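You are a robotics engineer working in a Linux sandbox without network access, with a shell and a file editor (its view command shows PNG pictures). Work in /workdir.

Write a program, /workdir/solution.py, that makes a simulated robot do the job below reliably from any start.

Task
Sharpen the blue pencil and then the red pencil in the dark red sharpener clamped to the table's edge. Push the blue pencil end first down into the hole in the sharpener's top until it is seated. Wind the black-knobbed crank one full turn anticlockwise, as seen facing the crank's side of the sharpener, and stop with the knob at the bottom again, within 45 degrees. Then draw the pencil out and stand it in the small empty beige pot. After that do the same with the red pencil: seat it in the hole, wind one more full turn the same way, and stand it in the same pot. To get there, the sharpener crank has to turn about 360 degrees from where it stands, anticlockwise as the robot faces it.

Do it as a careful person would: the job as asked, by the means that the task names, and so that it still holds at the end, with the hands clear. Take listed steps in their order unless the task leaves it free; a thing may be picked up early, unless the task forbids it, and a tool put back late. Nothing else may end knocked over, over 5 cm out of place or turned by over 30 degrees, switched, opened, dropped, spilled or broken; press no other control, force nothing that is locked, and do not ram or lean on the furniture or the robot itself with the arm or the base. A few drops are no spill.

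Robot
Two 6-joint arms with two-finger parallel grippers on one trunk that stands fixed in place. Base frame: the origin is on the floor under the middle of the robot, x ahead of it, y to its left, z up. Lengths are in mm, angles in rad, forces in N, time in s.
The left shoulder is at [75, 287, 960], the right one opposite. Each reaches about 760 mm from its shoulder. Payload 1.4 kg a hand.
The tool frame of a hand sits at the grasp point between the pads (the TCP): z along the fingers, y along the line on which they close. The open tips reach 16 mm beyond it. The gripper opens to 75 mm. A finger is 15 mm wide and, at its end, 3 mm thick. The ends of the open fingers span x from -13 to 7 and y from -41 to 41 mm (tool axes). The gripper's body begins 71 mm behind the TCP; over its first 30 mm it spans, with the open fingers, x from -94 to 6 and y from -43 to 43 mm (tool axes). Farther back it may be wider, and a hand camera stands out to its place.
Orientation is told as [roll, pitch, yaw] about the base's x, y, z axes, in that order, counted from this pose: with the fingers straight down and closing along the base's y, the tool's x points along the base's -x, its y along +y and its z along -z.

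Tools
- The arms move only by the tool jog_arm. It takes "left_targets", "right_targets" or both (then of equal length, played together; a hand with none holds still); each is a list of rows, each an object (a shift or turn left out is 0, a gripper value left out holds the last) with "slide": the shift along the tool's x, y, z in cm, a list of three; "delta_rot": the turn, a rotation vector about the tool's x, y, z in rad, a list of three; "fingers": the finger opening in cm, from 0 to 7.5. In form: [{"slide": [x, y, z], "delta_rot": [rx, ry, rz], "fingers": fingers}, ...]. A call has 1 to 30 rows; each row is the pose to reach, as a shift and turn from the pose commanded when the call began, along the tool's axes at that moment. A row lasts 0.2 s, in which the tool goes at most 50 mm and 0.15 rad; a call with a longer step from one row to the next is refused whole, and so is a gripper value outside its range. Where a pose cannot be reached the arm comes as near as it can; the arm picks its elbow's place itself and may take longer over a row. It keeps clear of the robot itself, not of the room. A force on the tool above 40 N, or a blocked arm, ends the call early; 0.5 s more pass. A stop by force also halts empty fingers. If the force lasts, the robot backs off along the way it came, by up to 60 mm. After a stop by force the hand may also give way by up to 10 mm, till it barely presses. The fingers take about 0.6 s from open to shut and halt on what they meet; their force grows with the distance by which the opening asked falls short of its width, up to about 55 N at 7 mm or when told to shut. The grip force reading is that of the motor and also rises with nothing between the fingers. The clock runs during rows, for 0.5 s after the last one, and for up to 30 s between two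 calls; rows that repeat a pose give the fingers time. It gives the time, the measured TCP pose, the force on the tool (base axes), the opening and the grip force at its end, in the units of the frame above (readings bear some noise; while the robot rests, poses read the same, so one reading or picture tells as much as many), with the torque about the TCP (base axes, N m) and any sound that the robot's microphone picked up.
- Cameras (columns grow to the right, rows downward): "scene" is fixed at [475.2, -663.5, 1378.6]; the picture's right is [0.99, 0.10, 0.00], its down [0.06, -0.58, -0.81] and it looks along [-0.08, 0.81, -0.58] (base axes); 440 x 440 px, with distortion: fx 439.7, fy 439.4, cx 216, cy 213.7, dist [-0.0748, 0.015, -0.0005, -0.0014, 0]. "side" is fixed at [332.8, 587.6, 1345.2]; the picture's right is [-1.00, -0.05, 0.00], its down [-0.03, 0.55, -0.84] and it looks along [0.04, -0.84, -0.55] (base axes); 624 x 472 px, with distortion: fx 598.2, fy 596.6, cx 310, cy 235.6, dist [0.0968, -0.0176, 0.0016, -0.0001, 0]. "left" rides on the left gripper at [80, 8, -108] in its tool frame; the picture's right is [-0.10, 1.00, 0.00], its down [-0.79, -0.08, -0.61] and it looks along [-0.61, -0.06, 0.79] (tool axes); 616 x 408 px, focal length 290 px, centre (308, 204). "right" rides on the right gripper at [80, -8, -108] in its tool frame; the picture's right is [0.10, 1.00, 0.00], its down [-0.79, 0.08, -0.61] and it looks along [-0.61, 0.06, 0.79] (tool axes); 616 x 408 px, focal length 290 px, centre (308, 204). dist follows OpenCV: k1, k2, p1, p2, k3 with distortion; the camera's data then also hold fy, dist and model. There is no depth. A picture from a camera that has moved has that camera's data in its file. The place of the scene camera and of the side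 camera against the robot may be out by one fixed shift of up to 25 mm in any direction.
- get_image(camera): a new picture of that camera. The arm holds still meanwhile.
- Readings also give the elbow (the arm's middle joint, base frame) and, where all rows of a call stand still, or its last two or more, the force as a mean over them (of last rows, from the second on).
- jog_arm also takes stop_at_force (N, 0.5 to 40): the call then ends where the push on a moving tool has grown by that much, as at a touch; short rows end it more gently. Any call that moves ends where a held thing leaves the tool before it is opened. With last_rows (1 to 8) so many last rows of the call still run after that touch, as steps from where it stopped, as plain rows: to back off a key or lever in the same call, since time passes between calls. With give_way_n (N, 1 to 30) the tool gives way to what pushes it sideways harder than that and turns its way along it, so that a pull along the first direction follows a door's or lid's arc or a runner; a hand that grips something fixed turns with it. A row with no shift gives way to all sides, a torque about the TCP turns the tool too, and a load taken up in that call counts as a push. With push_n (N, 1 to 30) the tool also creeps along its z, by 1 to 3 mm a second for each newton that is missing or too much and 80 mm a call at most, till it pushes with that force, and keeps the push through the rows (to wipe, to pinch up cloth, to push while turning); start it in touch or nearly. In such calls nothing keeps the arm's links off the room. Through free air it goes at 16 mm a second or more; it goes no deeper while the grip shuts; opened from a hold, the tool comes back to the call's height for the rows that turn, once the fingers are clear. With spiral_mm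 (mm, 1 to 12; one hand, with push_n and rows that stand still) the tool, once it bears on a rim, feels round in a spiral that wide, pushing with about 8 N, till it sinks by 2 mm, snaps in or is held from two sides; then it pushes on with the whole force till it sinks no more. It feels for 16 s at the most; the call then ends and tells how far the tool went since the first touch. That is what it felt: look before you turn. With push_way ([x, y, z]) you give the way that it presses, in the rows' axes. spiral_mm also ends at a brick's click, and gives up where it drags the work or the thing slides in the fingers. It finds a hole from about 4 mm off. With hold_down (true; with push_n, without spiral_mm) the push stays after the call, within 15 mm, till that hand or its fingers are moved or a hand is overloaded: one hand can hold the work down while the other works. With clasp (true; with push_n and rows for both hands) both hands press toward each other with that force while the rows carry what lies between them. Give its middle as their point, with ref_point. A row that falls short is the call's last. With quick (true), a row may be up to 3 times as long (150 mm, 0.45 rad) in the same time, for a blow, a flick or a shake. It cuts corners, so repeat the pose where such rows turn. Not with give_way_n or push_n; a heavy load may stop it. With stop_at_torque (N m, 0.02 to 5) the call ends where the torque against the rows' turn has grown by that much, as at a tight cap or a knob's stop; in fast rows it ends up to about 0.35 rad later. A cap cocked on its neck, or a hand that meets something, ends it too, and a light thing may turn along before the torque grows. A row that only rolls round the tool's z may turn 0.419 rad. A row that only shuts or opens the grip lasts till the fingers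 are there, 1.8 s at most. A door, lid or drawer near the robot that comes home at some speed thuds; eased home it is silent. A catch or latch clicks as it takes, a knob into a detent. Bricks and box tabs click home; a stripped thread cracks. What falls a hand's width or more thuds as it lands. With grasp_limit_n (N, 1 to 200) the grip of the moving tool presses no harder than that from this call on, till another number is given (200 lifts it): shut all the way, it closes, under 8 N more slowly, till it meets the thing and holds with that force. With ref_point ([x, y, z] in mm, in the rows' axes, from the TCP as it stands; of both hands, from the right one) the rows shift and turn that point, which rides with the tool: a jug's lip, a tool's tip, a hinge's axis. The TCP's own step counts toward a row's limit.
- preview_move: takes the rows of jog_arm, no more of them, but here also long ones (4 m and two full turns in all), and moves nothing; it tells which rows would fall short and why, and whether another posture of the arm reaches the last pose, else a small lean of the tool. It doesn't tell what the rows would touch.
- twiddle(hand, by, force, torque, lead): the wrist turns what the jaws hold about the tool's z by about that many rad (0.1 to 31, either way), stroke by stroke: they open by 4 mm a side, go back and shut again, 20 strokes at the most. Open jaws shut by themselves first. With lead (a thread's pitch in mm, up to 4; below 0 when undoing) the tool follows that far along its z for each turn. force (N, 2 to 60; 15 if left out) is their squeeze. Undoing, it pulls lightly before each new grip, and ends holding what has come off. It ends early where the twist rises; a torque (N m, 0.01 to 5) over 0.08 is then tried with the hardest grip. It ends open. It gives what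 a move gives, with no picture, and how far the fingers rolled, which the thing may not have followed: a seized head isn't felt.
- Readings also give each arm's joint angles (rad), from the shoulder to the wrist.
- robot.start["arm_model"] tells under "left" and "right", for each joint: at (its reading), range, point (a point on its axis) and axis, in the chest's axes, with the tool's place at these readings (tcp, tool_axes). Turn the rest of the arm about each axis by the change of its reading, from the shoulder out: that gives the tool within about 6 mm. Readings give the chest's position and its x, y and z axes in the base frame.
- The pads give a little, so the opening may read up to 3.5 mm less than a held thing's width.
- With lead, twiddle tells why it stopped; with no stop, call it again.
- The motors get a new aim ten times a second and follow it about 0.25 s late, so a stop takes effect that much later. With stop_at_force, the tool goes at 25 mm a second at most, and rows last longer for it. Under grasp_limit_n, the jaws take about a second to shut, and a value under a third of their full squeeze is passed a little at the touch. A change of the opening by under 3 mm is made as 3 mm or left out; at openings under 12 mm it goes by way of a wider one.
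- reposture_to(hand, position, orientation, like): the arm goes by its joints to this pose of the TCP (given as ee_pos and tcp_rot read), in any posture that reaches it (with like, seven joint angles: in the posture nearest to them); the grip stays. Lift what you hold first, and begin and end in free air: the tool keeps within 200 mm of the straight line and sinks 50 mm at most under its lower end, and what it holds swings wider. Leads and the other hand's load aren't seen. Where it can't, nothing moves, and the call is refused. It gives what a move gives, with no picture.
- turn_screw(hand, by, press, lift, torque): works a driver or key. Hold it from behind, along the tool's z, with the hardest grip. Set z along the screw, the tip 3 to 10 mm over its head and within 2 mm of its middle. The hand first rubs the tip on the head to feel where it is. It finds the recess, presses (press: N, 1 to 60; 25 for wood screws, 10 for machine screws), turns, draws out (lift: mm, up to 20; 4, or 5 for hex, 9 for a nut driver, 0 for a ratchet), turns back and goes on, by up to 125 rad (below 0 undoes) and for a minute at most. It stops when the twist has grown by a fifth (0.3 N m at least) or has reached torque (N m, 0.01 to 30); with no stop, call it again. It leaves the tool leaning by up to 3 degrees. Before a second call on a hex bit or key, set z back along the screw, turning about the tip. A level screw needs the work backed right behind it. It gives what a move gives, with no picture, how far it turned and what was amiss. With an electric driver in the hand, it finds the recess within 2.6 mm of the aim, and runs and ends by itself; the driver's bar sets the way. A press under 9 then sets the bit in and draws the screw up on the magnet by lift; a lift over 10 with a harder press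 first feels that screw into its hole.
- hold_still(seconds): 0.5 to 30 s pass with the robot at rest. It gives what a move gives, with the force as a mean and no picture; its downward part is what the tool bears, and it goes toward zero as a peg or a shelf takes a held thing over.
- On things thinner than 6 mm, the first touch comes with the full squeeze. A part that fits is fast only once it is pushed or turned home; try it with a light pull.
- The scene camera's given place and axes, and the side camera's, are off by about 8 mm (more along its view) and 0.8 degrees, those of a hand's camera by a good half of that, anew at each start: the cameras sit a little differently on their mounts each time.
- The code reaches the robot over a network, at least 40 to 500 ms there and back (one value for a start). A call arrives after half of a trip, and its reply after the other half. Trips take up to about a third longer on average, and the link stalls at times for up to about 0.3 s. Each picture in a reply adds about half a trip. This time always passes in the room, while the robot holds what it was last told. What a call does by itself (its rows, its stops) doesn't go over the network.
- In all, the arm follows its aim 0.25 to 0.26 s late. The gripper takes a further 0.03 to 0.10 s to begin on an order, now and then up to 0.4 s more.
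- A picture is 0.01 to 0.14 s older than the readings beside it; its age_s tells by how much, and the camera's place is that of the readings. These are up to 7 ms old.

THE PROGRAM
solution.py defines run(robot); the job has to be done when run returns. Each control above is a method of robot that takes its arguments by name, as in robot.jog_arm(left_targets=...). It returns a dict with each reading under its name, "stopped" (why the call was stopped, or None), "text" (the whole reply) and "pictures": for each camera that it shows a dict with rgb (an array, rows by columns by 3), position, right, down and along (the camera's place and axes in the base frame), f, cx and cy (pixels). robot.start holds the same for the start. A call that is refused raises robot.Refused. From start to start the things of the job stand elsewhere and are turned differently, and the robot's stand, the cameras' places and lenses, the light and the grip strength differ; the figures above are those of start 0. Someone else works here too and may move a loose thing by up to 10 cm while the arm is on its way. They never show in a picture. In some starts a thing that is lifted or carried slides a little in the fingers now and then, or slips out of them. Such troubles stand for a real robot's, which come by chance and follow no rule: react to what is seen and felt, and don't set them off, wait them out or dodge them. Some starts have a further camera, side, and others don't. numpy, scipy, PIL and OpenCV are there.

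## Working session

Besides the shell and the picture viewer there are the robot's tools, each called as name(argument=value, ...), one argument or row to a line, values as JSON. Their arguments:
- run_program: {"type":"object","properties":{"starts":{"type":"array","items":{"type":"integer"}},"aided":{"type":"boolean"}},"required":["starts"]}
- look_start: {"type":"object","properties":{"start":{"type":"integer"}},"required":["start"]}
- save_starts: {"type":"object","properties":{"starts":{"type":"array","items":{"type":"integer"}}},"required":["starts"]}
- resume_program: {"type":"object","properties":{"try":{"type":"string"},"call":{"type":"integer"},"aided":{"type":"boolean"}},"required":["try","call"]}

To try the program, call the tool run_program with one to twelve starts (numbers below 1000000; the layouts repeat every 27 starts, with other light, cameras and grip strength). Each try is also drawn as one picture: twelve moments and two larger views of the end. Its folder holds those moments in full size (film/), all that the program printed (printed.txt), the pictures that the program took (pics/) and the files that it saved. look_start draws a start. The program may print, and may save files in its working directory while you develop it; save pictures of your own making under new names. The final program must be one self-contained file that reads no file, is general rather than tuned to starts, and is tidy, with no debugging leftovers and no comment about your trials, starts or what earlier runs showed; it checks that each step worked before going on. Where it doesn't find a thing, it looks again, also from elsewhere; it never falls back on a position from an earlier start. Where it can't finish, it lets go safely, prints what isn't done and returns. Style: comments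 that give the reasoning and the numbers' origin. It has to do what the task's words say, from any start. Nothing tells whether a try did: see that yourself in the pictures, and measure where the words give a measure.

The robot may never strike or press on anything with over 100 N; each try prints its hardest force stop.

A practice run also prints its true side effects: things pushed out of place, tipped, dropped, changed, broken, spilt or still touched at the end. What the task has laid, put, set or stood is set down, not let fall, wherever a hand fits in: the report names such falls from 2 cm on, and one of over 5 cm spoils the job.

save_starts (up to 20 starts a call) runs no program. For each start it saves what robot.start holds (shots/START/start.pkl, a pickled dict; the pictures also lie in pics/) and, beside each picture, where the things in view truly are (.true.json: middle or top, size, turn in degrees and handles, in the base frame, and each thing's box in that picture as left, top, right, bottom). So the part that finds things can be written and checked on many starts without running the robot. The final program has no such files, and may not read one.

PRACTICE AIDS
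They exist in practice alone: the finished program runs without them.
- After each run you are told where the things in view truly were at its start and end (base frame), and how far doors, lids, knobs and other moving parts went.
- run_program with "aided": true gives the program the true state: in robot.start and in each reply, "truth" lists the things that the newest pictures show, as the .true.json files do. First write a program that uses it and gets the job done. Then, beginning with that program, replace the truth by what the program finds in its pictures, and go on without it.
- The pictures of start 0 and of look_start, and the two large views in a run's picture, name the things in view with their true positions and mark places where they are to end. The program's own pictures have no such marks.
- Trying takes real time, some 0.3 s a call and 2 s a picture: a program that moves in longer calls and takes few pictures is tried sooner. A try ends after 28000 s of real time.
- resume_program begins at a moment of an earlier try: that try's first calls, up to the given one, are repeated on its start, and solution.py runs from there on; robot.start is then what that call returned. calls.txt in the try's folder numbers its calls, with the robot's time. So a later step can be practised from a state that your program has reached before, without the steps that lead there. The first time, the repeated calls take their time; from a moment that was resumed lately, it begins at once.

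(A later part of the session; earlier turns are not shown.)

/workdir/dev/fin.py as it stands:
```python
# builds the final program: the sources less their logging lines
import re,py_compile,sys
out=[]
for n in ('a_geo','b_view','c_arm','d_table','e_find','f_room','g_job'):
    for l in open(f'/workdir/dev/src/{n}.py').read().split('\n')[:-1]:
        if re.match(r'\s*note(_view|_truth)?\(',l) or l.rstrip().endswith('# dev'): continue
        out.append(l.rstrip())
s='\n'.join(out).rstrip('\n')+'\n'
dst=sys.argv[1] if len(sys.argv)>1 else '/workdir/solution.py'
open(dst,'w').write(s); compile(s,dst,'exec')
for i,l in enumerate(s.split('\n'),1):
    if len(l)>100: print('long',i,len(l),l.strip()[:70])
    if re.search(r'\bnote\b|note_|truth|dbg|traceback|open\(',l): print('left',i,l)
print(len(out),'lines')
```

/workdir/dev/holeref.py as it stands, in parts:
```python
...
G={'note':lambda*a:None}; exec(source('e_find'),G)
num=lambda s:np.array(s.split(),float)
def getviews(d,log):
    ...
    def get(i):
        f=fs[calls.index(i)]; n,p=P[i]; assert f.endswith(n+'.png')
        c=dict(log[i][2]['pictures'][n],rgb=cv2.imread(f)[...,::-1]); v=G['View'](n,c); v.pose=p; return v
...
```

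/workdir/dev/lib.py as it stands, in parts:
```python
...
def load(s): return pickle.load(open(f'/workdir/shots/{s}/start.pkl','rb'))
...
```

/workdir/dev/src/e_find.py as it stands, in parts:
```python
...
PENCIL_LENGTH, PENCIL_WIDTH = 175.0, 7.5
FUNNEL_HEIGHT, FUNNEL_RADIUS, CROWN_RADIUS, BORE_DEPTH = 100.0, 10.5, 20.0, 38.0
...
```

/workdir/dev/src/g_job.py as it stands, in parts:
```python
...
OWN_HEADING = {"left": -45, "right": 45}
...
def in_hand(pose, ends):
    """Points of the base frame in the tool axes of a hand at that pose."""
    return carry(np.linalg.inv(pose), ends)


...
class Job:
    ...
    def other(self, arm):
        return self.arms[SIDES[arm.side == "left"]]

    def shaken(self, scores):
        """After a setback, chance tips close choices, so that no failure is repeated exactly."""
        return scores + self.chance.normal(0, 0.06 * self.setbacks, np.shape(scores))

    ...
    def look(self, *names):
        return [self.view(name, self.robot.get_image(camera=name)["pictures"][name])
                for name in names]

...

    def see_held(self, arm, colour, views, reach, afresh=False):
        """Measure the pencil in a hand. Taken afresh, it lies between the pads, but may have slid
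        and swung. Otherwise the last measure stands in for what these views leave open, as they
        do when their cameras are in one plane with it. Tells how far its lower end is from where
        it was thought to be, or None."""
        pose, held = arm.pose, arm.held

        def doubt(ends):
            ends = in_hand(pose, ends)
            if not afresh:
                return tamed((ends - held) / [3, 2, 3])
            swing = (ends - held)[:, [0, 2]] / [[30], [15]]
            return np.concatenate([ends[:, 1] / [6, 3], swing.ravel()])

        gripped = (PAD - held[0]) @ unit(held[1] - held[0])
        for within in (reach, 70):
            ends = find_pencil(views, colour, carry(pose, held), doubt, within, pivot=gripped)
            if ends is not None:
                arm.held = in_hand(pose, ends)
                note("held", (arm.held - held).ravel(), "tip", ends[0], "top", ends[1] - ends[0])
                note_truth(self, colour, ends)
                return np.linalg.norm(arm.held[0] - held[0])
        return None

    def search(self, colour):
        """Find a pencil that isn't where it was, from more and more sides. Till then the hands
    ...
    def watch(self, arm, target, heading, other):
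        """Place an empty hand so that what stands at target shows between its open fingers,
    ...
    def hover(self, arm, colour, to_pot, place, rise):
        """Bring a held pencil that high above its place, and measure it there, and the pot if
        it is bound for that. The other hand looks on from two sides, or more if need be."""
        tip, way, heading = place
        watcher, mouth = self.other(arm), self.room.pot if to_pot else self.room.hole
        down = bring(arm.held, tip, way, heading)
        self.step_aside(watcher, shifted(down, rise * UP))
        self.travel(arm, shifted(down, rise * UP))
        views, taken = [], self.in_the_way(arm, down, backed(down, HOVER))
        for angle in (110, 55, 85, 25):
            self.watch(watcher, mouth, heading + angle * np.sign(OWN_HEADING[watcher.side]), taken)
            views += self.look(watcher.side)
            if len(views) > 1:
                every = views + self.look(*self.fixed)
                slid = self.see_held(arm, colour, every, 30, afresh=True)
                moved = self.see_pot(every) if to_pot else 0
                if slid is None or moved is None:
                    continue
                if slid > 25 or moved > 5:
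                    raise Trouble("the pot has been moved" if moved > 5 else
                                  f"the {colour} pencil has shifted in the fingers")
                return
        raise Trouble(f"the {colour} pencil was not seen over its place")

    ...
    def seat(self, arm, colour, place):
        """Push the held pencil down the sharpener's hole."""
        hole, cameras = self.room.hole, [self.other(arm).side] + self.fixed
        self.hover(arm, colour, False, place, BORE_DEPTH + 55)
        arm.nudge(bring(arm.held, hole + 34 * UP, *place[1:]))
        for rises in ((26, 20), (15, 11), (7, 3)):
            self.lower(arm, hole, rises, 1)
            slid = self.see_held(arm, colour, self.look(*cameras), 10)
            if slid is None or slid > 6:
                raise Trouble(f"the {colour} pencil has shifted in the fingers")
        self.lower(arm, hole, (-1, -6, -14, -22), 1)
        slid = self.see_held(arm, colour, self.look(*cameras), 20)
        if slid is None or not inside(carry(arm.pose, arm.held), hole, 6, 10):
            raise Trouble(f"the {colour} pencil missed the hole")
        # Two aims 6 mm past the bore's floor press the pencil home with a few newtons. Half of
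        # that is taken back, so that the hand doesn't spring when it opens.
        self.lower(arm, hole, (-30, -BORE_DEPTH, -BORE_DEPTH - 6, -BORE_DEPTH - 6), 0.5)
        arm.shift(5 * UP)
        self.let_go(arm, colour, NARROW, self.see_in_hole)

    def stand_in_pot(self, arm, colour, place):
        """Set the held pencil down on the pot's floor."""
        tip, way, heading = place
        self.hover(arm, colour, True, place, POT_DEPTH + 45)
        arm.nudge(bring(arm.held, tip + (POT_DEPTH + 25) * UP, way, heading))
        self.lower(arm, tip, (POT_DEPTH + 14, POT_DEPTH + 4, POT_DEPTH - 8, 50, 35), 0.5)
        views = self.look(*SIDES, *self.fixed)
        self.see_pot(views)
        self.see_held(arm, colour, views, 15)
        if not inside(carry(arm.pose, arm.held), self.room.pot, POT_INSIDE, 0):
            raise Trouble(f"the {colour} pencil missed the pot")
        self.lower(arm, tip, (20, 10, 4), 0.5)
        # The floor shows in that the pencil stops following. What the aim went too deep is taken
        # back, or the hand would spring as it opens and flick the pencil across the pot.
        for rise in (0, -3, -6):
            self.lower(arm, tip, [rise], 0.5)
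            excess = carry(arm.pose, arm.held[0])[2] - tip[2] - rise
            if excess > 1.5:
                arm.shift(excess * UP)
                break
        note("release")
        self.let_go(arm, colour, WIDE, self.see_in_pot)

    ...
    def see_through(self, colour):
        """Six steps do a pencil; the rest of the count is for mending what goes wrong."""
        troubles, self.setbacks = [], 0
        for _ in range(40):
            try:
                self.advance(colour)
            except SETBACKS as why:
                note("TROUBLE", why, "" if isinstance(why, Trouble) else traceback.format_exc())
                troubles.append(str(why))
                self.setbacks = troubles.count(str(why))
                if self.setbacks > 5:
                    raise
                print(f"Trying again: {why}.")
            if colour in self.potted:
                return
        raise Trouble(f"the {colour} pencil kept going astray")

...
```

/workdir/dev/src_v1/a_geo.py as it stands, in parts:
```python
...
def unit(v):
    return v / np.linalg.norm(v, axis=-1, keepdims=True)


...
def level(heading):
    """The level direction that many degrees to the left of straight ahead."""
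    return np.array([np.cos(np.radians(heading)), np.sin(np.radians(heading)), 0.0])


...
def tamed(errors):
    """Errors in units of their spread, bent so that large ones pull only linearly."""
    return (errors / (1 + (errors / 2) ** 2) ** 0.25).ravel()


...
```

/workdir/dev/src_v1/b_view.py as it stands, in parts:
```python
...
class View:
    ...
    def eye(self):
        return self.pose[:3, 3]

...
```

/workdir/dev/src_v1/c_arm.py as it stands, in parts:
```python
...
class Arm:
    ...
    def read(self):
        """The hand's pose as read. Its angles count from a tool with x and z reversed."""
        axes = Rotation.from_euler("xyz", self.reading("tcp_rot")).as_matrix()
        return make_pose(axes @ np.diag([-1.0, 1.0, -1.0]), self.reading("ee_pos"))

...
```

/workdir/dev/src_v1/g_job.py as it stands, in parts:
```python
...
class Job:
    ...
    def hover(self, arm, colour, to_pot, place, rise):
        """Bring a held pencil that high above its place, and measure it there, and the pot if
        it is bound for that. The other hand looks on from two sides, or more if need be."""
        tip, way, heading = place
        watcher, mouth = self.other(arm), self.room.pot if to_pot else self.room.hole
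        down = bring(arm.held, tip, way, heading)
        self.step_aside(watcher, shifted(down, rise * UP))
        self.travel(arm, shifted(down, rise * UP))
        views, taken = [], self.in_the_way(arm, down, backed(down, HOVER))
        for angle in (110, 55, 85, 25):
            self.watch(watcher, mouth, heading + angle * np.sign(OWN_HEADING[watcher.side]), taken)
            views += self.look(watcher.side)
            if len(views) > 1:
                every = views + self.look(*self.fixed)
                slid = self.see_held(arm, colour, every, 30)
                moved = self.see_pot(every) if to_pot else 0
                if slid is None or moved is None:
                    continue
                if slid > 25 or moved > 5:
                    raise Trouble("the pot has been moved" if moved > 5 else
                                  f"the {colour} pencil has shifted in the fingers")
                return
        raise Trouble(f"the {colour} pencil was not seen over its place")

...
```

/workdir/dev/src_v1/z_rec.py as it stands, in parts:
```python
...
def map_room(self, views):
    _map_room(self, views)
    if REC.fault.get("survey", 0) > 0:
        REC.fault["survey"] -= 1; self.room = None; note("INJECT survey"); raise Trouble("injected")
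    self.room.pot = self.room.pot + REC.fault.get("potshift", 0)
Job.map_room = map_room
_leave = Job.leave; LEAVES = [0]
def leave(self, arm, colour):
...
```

```bash
cd /workdir/dev; cat holeref.py; cat lib.py | head -40; grep -E "pencil (blue|red)" ../runs/031_start1117/notes.txt | sed -n 5,24p | cut -c1-170; grep -n "ALONG" src/*.py | cut -c1-140
```

```text
import glob,re,sys,pickle,json,cv2,numpy as np
from rep import source
from multiprocessing import Pool
np.set_printoptions(precision=2,suppress=True,linewidth=200)
G={'note':lambda*a:None}; exec(source('e_find'),G)
num=lambda s:np.array(s.split(),float)
def getviews(d,log):
    "log index -> View with its located pose"
    V=pickle.load(open(d+'/views.pkl','rb')); fs=sorted(glob.glob(d+'/pics/*.png')); fs=[f for f in fs if not f.split('/')[-1].startswith('000')]
    calls=[i for i,(n,kw,r) in enumerate(log) if n=='get_image']; assert len(calls)==len(fs),(len(calls),len(fs))
    P={i:(n,p) for i,n,p in V if i>0}
    def get(i):
        f=fs[calls.index(i)]; n,p=P[i]; assert f.endswith(n+'.png')
        c=dict(log[i][2]['pictures'][n],rgb=cv2.imread(f)[...,::-1]); v=G['View'](n,c); v.pose=p; return v
    return calls,get
def one(d):
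    out=[]
    try: L=open(d+'/notes.txt').read().split('\n'); log=pickle.load(open(d+'/log.pkl','rb')); calls,get=getviews(d,log)
    except Exception as e: return out
    hole=[num(re.search(r'\[(.*?)\]',l)[1]) for l in L if ' survey ' in l and '[' in l][-1]
    H=[np.array(x['top']) for x in log[0][2]['truth'] if x['name']=='sharpener hole'][0]
    stage=None;cur={}
    for l in L:
        m=re.match(r'(\d+) leave ',l)
        if m: cur={'a':int(m[1]),'d':d[14:]}; stage='leave'
        m=re.match(r'(\d+)    down (\S+) \[(.*?)\] lag',l)
        if m: stage=m[2]
        m=re.match(r'(\d+) held \[(.*?)\] tip \[(.*?)\] top \[(.*?)\]',l)
        if m and stage=='leave': cur['b']=int(m[1])
        if m and stage=='11' and 'b' in cur:
            T=[x for x in log[int(m[1])][2].get('truth') or [] if 'pencil' in x['name'] and x['centre'][2]>880 and np.linalg.norm(np.array(x['centre'])[:2]-H[:2])<15]
            if not T: continue
            views=[get(i) for i in calls if cur['a']<i<=cur['b']]
            reds=[np.minimum(G['tint'](v,'red'),0.12) for v in views]; rings=[(0,10.5,0),(10.5,18,1)]
            h1,v1=G['find_round'](views,reds,rings,hole,(4,4,3),0.3); h2,v2=G['find_round'](views,reds,rings,hole,(4,4,0),0.3)
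            out.append((d[14:],len(views),(num(m[3])+num(m[4])/2-hole)[:2]-(np.array(T[0]['centre'])[:2]-H[:2]),h1-hole,h2-hole,v1))
    return out
if __name__=='__main__':
    R=sum(Pool(6).map(one,sorted(glob.glob('/workdir/runs/'+sys.argv[1]))),[]); R=[r for r in R if np.abs(r[2]).max()<4]
    for name,sel in(('all',R),('noside',[r for r in R if r[1]==3])):
        e=np.array([r[2] for r in sel]); a=np.array([r[3] for r in sel]); b=np.array([r[4] for r in sel]); print(name,len(sel))
        for n,v in(('survey hole',e),('refined 3D',e-a[:,:2]),('refined 2D',e-b[:,:2]),('half 3D',e-a[:,:2]/2),('shift 3D',a)): print('  ',n.ljust(12),'mean',v.mean(0),'sd',v.std(0),'max',np.abs(v).max(0))
    print('second best vote min',min(np.sort(r[5])[-2] for r in R))
import pickle,json,glob,numpy as np,cv2
def load(s): return pickle.load(open(f'/workdir/shots/{s}/start.pkl','rb'))
def truth(s):
    th={}
    for f in sorted(glob.glob(f'/workdir/shots/{s}/pics/*.true.json')):
        for t in json.load(open(f))['things']:
            n=t['name']
            if n=='new colour pencil': n='blue' if abs(t['yaw']+146)<2 else 'red'
            th[n]=t
    return th
def proj(c,P):
    P=np.atleast_2d(np.asarray(P,float))-np.asarray(c['position'])
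    z=P@np.asarray(c['along']); x=P@np.asarray(c['right'])/z; y=P@np.asarray(c['down'])/z
    if 'dist' in c:
        k1,k2,p1,p2,k3=c['dist']; r2=x*x+y*y; g=1+k1*r2+k2*r2**2+k3*r2**3
        x,y=x*g+2*p1*x*y+p2*(r2+2*x*x),y*g+p1*(r2+2*y*y)+2*p2*x*y
    return np.stack([c['f']*x+c['cx'],c.get('fy',c['f'])*y+c['cy']],1)
def tile(ims,cols):
    H=max(i.shape[0] for i in ims);W=max(i.shape[1] for i in ims)
    rows=(len(ims)+cols-1)//cols
    M=np.zeros((rows*H,cols*W,3),np.uint8)
    for k,i in enumerate(ims):
        M[k//cols*H:k//cols*H+i.shape[0],k%cols*W:k%cols*W+i.shape[1]]=i
    return M
def crop(rgb,u,v,r,k):
    im=cv2.copyMakeBorder(rgb,r,r,r,r,cv2.BORDER_CONSTANT)
    u=int(np.clip(u,0,rgb.shape[1]));v=int(np.clip(v,0,rgb.shape[0]))
    return cv2.resize(im[v:v+2*r,u:u+2*r],None,fx=k,fy=k,interpolation=cv2.INTER_CUBIC)
29    pencil blue -0.50 {right0:[-0.0 0.9] right1:[-0.1 -0.4] scene2:[-0.1 0.4]}
34    pencil blue -0.50 {right0:[0.0 -0.2] scene1:[0.0 -0.3]}
38    pencil blue -0.50 {right0:[0.0 -0.2] scene1:[-0.0 -0.3]}
42    pencil blue -0.50 {right0:[0.1 -0.1] scene1:[0.0 -0.2]}
54    pencil blue -0.50 {right0:[-0.4 0.7] right1:[0.3 0.3] scene2:[0.3 0.7]}
59    pencil blue -0.50 {right0:[-0.0 0.2] scene1:[0.0 0.2]}
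63    pencil blue -0.50 {right0:[0.0 0.2] scene1:[0.1 0.2]}
67    pencil blue 3.5 {right0:[0.1 0.1] scene1:[0.0 0.1]}
79    pencil blue -0.50 {right0:[-0.3 0.6] right1:[0.3 -0.3] scene2:[0.2 0.1]}
84    pencil blue -0.50 {right0:[0.0 -0.1] scene1:[-0.0 -0.1]}
88    pencil blue -0.50 {right0:[0.0 -0.0] scene1:[-0.0 -0.1]}
92    pencil blue -0.50 {right0:[-0.0 -0.1] scene1:[-0.0 -0.2]}
98    pencil blue 3.5 {right0:[-0.1 -0.2] scene1:[0.0 -0.1]}
108    pencil blue -0.50 {left0:[0.9 0.0] right1:[-0.3 0.2] scene2:[0.4 0.2]}
108    pencil blue -0.50 {left0:[0.9 0.0] right1:[-0.3 0.2] scene2:[0.4 0.2]}
177    pencil blue -0.50 {left0:[-0.5 0.1] scene2:[-0.1 -0.0]}
188    pencil blue -7.5 {right0:[-0.1 0.5] right1:[0.0 -0.1] scene2:[-0.1 0.5]}
197    pencil blue -0.50 {left0:[0.3 -0.1] right1:[-0.1 0.3] scene2:[-0.1 0.5]}
209    pencil blue 1.50 {left0:[-0.1 0.0] right1:[-0.0 0.1] scene2:[-0.1 0.1]}
209    pencil blue 0.50 {left0:[-0.0 0.0] right1:[0.0 0.0] scene2:[-0.0 -0.0]}
src/e_find.py:125:ALONG = np.arange(-70.0, PENCIL_LENGTH + 70)       # stations (mm) from a pencil's first end
src/e_find.py:134:    points = ends[0] + ALONG[:, None, None] * way + offsets[:, None] * across
src/e_find.py:143:    weight = np.where((ALONG > 0) & (ALONG < PENCIL_LENGTH), 1, 0.3)
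src/e_find.py:144:    rows, middle = np.arange(len(ALONG)), len(ALONG) / 2
src/e_find.py:214:    shown, bare = np.zeros((2, len(ALONG)), bool)
src/e_find.py:225:    starts = ALONG[:len(support)] - 0.5
src/e_find.py:227:    note("      shown", ALONG[shown][[0, -1]] if shown.any() else None, support[best])
```

```bash
cd /workdir/dev; cat > holeref2.py <<'E'
# per-view offsets of the hole against est-true of the held pencil
import glob,re,sys,pickle,numpy as np
from holeref import G,getviews,num
from multiprocessing import Pool
def one(d):
    out=[]
    try: L=open(d+'/notes.txt').read().split('\n'); log=pickle.load(open(d+'/log.pkl','rb')); calls,get=getviews(d,log)
    except Exception as e: print(d,e); return out
    hole=[num(re.search(r'\[(.*?)\]',l)[1]) for l in L if ' survey ' in l and '[' in l][-1]
    H=[np.array(x['top']) for x in log[0][2]['truth'] if x['name']=='sharpener hole'][0]
    stage=None;cur={}
    for l in L:
        m=re.match(r'(\d+) leave \S+ \[\[(.*?)\]',l)
        if m: cur={'a':int(m[1]),'d':d[14:],'hole':num(m[2])[2]>800}; stage='leave'
        m=re.match(r'(\d+)    down (\S+) \[(.*?)\] lag',l)
        if m: stage=m[2]
        m=re.match(r'(\d+) held \[(.*?)\] tip \[(.*?)\] top \[(.*?)\]',l)
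        if m and cur.get('hole') and stage in('leave','20','11','3'):
            T=[x for x in log[int(m[1])][2].get('truth') or [] if 'pencil' in x['name'] and x['centre'][2]>880 and np.linalg.norm(np.array(x['centre'])[:2]-H[:2])<25]
            if not T: continue
            cur[stage]=(num(m[3])+num(m[4])/2-hole)[:2]-(np.array(T[0]['centre'])[:2]-H[:2])
            if stage=='leave':
                views=[get(i) for i in calls if cur['a']<i<=int(m[1])]; rings=[(0,10.5,0),(10.5,18,1)]; cur['v']=[]
                for v in views:
                    h,vote=G['find_round']([v],[np.minimum(G['tint'](v,'red'),0.12)],rings,hole,(5,5,0),0.25)
                    s=G['unit']((hole-v.eye)*[1,1,0]); a=np.cross([0,0,1],s)
                    cur['v'].append((v.name,float((h-hole)@a),float((h-hole)@s),float(vote[0]),a[:2]))
            if stage=='3' and all(k in cur for k in('leave','20','11')): out.append(cur)
    return out
if __name__=='__main__':
    R=sum(Pool(6).map(one,sorted(glob.glob('/workdir/runs/'+sys.argv[1]))),[]); pickle.dump(R,open('hr2.pkl','wb')); print(len(R))
    for k in('leave','20','11','3'):
        e=np.array([r[k] for r in R]); print(k,'mean',e.mean(0),'sd',e.std(0),'max',np.abs(e).max(0))
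    for i,n in((0,'watch1'),(1,'watch2'),(2,'scene')):
        S=[r for r in R if len(r['v'])==3 and r['v'][i][3]>0.5]
        x=np.array([r['v'][i][1] for r in S]); 
        for k in('leave','3'):
            y=np.array([r[k]@r['v'][i][4] for r in S]); print(n,k,len(S),'hole off mean %.2f sd %.2f; err mean %.2f sd %.2f; corr %.2f; rms before %.2f after %.2f'%(x.mean(),x.std(),y.mean(),y.std(),np.corrcoef(x,y)[0,1],np.sqrt((y**2).mean()),np.sqrt(((y-x)**2).mean())))
    for r in R:
        if '1117' in r['d']: print(r['leave'],r['3'],[(n,round(a,2),round(v,2),u.round(1)) for n,a,s,v,u in r['v']])
E
python3 holeref2.py "03[01]*"
```

```text
51
leave mean [0.24 0.09] sd [0.52 0.58] max [1.35 1.4 ]
20 mean [0.2  0.13] sd [0.57 0.4 ] max [1.25 1.4 ]
11 mean [0.05 0.26] sd [0.63 0.51] max [1.8  1.15]
3 mean [-0.04  0.27] sd [0.66 0.43] max [2.35 1.55]
watch1 leave 51 hole off mean 0.03 sd 0.31; err mean 0.04 sd 0.46; corr 0.37; rms before 0.46 after 0.45
watch1 3 51 hole off mean 0.03 sd 0.31; err mean 0.19 sd 0.56; corr 0.43; rms before 0.59 after 0.53
watch2 leave 51 hole off mean -0.01 sd 0.43; err mean 0.09 sd 0.50; corr 0.02; rms before 0.50 after 0.66
watch2 3 51 hole off mean -0.01 sd 0.43; err mean 0.29 sd 0.40; corr 0.44; rms before 0.49 after 0.54
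scene leave 51 hole off mean 0.33 sd 0.53; err mean -0.36 sd 0.45; corr 0.20; rms before 0.58 after 0.93
scene 3 51 hole off mean 0.33 sd 0.53; err mean -0.24 sd 0.49; corr 0.45; rms before 0.54 after 0.78
[-0.55  0.35] [-2.35  0.55] [('right', 0.9, 0.82, array([-0.8,  0.6])), ('right', 0.1, 0.86, array([-0.2,  1. ])), ('scene', -0.74, 0.75, array([-0., -1.]))]
[0.2  0.95] [-1.05  0.9 ] [('right', 0.55, 0.83, array([-0.8,  0.6])), ('right', 0.7, 0.85, array([-0.4,  0.9])), ('scene', -0.74, 0.76, array([-0., -1.]))]
[-0.2   0.55] [-0.85  0.35] [('right', 0.66, 0.8, array([-0.9,  0.5])), ('right', -0.05, 0.85, array([-0.2,  1. ])), ('scene', -0.74, 0.75, array([-0., -1.]))]
[0.15 1.1 ] [-1.4  0.9] [('left', -0.45, 0.68, array([0.9, 0.3])), ('left', 0.05, 0.83, array([0.4, 0.9])), ('scene', -0.74, 0.75, array([-0., -1.]))]
[-0.6  -0.25] [-0.85  0.9 ] [('left', -0.52, 0.79, array([0.8, 0.6])), ('left', 0.0, 0.82, array([0., 1.])), ('scene', -0.74, 0.75, array([-0., -1.]))]
```

```bash
cd /workdir/dev; cat > spiral_sim.py <<'E'
import numpy as np
rng=np.random.default_rng(0); N=200000; R=1.9
def run(pattern,bias,n=10,sd=0.7):
    a=rng.uniform(0,2*np.pi,N); b=bias*np.c_[np.cos(a),np.sin(a)]; left=np.ones(N,bool); out=[]
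    for k in range(n):
        left&=np.linalg.norm(pattern(k)+b+rng.normal(0,sd,(N,2)),axis=1)>R; out.append(left.mean())
    return np.array(out)
lv=lambda d:np.array([np.cos(np.radians(d)),np.sin(np.radians(d))])
P={'same':lambda k:0*lv(0),'0.9sqrt':lambda k:0.9*k**.5*lv(137.5*k),'1.1sqrt':lambda k:1.1*k**.5*lv(137.5*k),'ring2':lambda k:2*min(k,1)*lv(137.5*k),'min(k,2.5)':lambda k:min(k,2.5)*lv(137.5*k),'min(k,2)':lambda k:min(k,2)*lv(137.5*k)}
for bias in(0.7,1.5,2,2.5,3,3.5):
    print('bias',bias)
    for n,p in P.items(): print('   ',n.ljust(11),' '.join('%.4f'%v for v in run(p,bias)[[0,1,2,5,7,9]]))
E
python3 spiral_sim.py; python3 - <<'E'
import glob,pickle,numpy as np
for d in sorted(glob.glob('/workdir/runs/03[01]*')):
    s=pickle.load(open(d+'/log.pkl','rb'))[0][2]; p=np.array(s['pictures']['scene']['position']); print(d[-4:],round(np.degrees(np.arctan2(75-p[1],480-p[0]))),end='; ')
E
```

```text
bias 0.7
    same        0.0799 0.0065 0.0005 0.0000 0.0000 0.0000
    0.9sqrt     0.0809 0.0170 0.0040 0.0004 0.0002 0.0002
    1.1sqrt     0.0803 0.0217 0.0075 0.0018 0.0015 0.0014
    ring2       0.0816 0.0521 0.0297 0.0058 0.0021 0.0007
    min(k,2.5)  0.0804 0.0197 0.0099 0.0048 0.0034 0.0022
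    min(k,2)    0.0802 0.0201 0.0106 0.0018 0.0007 0.0002
bias 1.5
    same        0.3609 0.1292 0.0457 0.0022 0.0004 0.0000
    0.9sqrt     0.3597 0.1660 0.0647 0.0042 0.0018 0.0007
    1.1sqrt     0.3580 0.1789 0.0766 0.0103 0.0068 0.0046
    ring2       0.3601 0.2407 0.1317 0.0129 0.0043 0.0010
    min(k,2.5)  0.3601 0.1737 0.0899 0.0210 0.0126 0.0046
    min(k,2)    0.3600 0.1728 0.0895 0.0090 0.0033 0.0008
bias 2
    same        0.6290 0.3957 0.2488 0.0624 0.0241 0.0092
    0.9sqrt     0.6271 0.4000 0.2222 0.0277 0.0100 0.0032
    1.1sqrt     0.6270 0.4054 0.2265 0.0321 0.0163 0.0079
    ring2       0.6296 0.4445 0.2646 0.0271 0.0106 0.0020
    min(k,2.5)  0.6288 0.4046 0.2419 0.0471 0.0213 0.0053
    min(k,2)    0.6275 0.4023 0.2403 0.0292 0.0103 0.0018
bias 2.5
    same        0.8475 0.7174 0.6073 0.3697 0.2645 0.1892
    0.9sqrt     0.8462 0.6729 0.4880 0.1277 0.0491 0.0157
    1.1sqrt     0.8473 0.6619 0.4634 0.1060 0.0449 0.0171
    ring2       0.8458 0.6363 0.4289 0.0777 0.0349 0.0102
    min(k,2.5)  0.8463 0.6649 0.4634 0.1094 0.0421 0.0099
    min(k,2)    0.8456 0.6646 0.4618 0.1009 0.0395 0.0110
bias 3
    same        0.9567 0.9157 0.8759 0.7687 0.7044 0.6456
    0.9sqrt     0.9576 0.8702 0.7485 0.3517 0.1792 0.0780
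    1.1sqrt     0.9579 0.8502 0.7035 0.2744 0.1273 0.0520
    ring2       0.9567 0.7781 0.5993 0.2150 0.1226 0.0617
    min(k,2.5)  0.9574 0.8610 0.6827 0.2375 0.1050 0.0375
    min(k,2)    0.9577 0.8598 0.6815 0.2705 0.1447 0.0679
bias 3.5
    same        0.9923 0.9844 0.9766 0.9544 0.9401 0.9257
    0.9sqrt     0.9922 0.9629 0.9092 0.6306 0.4221 0.2490
    1.1sqrt     0.9924 0.9509 0.8734 0.5146 0.2975 0.1493
    ring2       0.9924 0.8740 0.7567 0.4517 0.3312 0.2374
    min(k,2.5)  0.9923 0.9570 0.8407 0.4271 0.2487 0.1385
    min(k,2)    0.9923 0.9567 0.8381 0.5192 0.3740 0.2594
1100 104; 1101 104; 1102 95; 1103 88; 1104 89; 1105 117; 1106 110; 1107 -92; 1108 90; 1109 -95; 1110 72; 1111 93; 1108 90; 1112 88; 1113 90; 1114 76; 1115 92; 1116 -156; 1117 179; 1118 103; 1119 84; 1120 103; 1121 73; 1122 87; 
```

```bash
cd /workdir/dev; python3 - <<'E'
p='src/e_find.py'; s=open(p).read()
s=s.replace("ALONG = np.arange(-70.0, PENCIL_LENGTH + 70)       # stations","ALONG = np.arange(-69.5, PENCIL_LENGTH + 70)       # stations")
open(p,'w').write(s)
p='src/g_job.py'; s=open(p).read()
def rep(a,b):
    global s
    assert s.count(a)==1,a
    s=s.replace(a,b)
old=s[s.index("    def see_held(self"):s.index("            swing = (ends - held)")]
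rep(old,'''    def see_held(self, arm, colour, views, reach, measured=None):
        """Measure the pencil in a hand. It lies between the pads, but may have slid and swung.
        If it was just measured from two sides, that stands in for what these views leave open.
        Tells how far its lower end is from where it was thought to be, or None."""
        pose, held = arm.pose, arm.held

        def doubt(ends):
            ends = in_hand(pose, ends)
            if measured is not None:
                return tamed((ends - measured) / [3, 2, 3])
''')
rep("every, 30, afresh=True)","every, 30)")
rep('''        for angle in (110, 55, 85, 25):
            self.watch(watcher, mouth, heading + angle * np.sign(OWN_HEADING[watcher.side]), taken)
''','''        turns = list(heading + np.sign(OWN_HEADING[watcher.side]) * np.array([110, 55, 85, 25]))

        # The watcher stays at its second stop, so that is the one that best crosses a fixed
        # camera's line of sight. It seldom gets farther round than 70 degrees.
        def crossing(turn):
            across = level(np.clip(turn, -70, 70) + 90)
            return max(abs(unit(mouth - eye[:3, 3]) @ across) for eye in self.table.fixed.values())

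        for turn in sorted(turns[:2], key=crossing) + turns[2:]:
            self.watch(watcher, mouth, turn, taken)
''')
rep('''        hole, cameras = self.room.hole, [self.other(arm).side] + self.fixed
        self.hover(arm, colour, False, place, BORE_DEPTH + 55)
''','''        self.hover(arm, colour, False, place, BORE_DEPTH + 55)
        measured, cameras = arm.held, [self.other(arm).side] + self.fixed
        # The bore leaves under 2 mm to each side. One miss may be chance; after two the measures
        # are likely off, so the aim circles the middle, in steps that never repeat a spot.
        hole = self.room.hole + 2 * (self.setbacks > 1) * level(137.5 * self.setbacks)
''')
rep("self.look(*cameras), 10)","self.look(*cameras), 10, measured)")
rep("self.look(*cameras), 20)","self.look(*cameras), 20, measured)")
rep("self.see_held(arm, colour, views, 15)","self.see_held(arm, colour, views, 15, arm.held)")
rep("0.06 * self.setbacks,","0.06 * min(self.setbacks, 5),")
rep("if self.setbacks > 5:","if self.setbacks > 9:")
rep("for _ in range(40):\n            try:","for _ in range(50):\n            try:")
open(p,'w').write(s)
p='src/z_rec.py'; s=open(p).read()
s=s.replace('''    self.room.pot = self.room.pot + REC.fault.get("potshift", 0)
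''','''    self.room.pot = self.room.pot + REC.fault.get("potshift", 0)
    self.room.hole = self.room.hole + REC.fault.get("holeshift", 0)
''')
open(p,'w').write(s)
E
cat > src/y_faults.py <<'E'


FAULTS_HERE = {n: {"noside": True} for n in range(1000, 1200)}
FAULTS_HERE[1123]["holeshift"] = [2.8, 0, 0]
FAULTS_HERE[1124]["holeshift"] = [-2.0, -2.0, 0]
FAULTS_HERE[1125]["holeshift"] = [-1.0, 2.6, 0]
E
./mk.sh && python3 fin.py /tmp/check.py; diff src_v1/g_job.py src/g_job.py | grep -c '^[<>]'
```

```text
1620 lines
41
```

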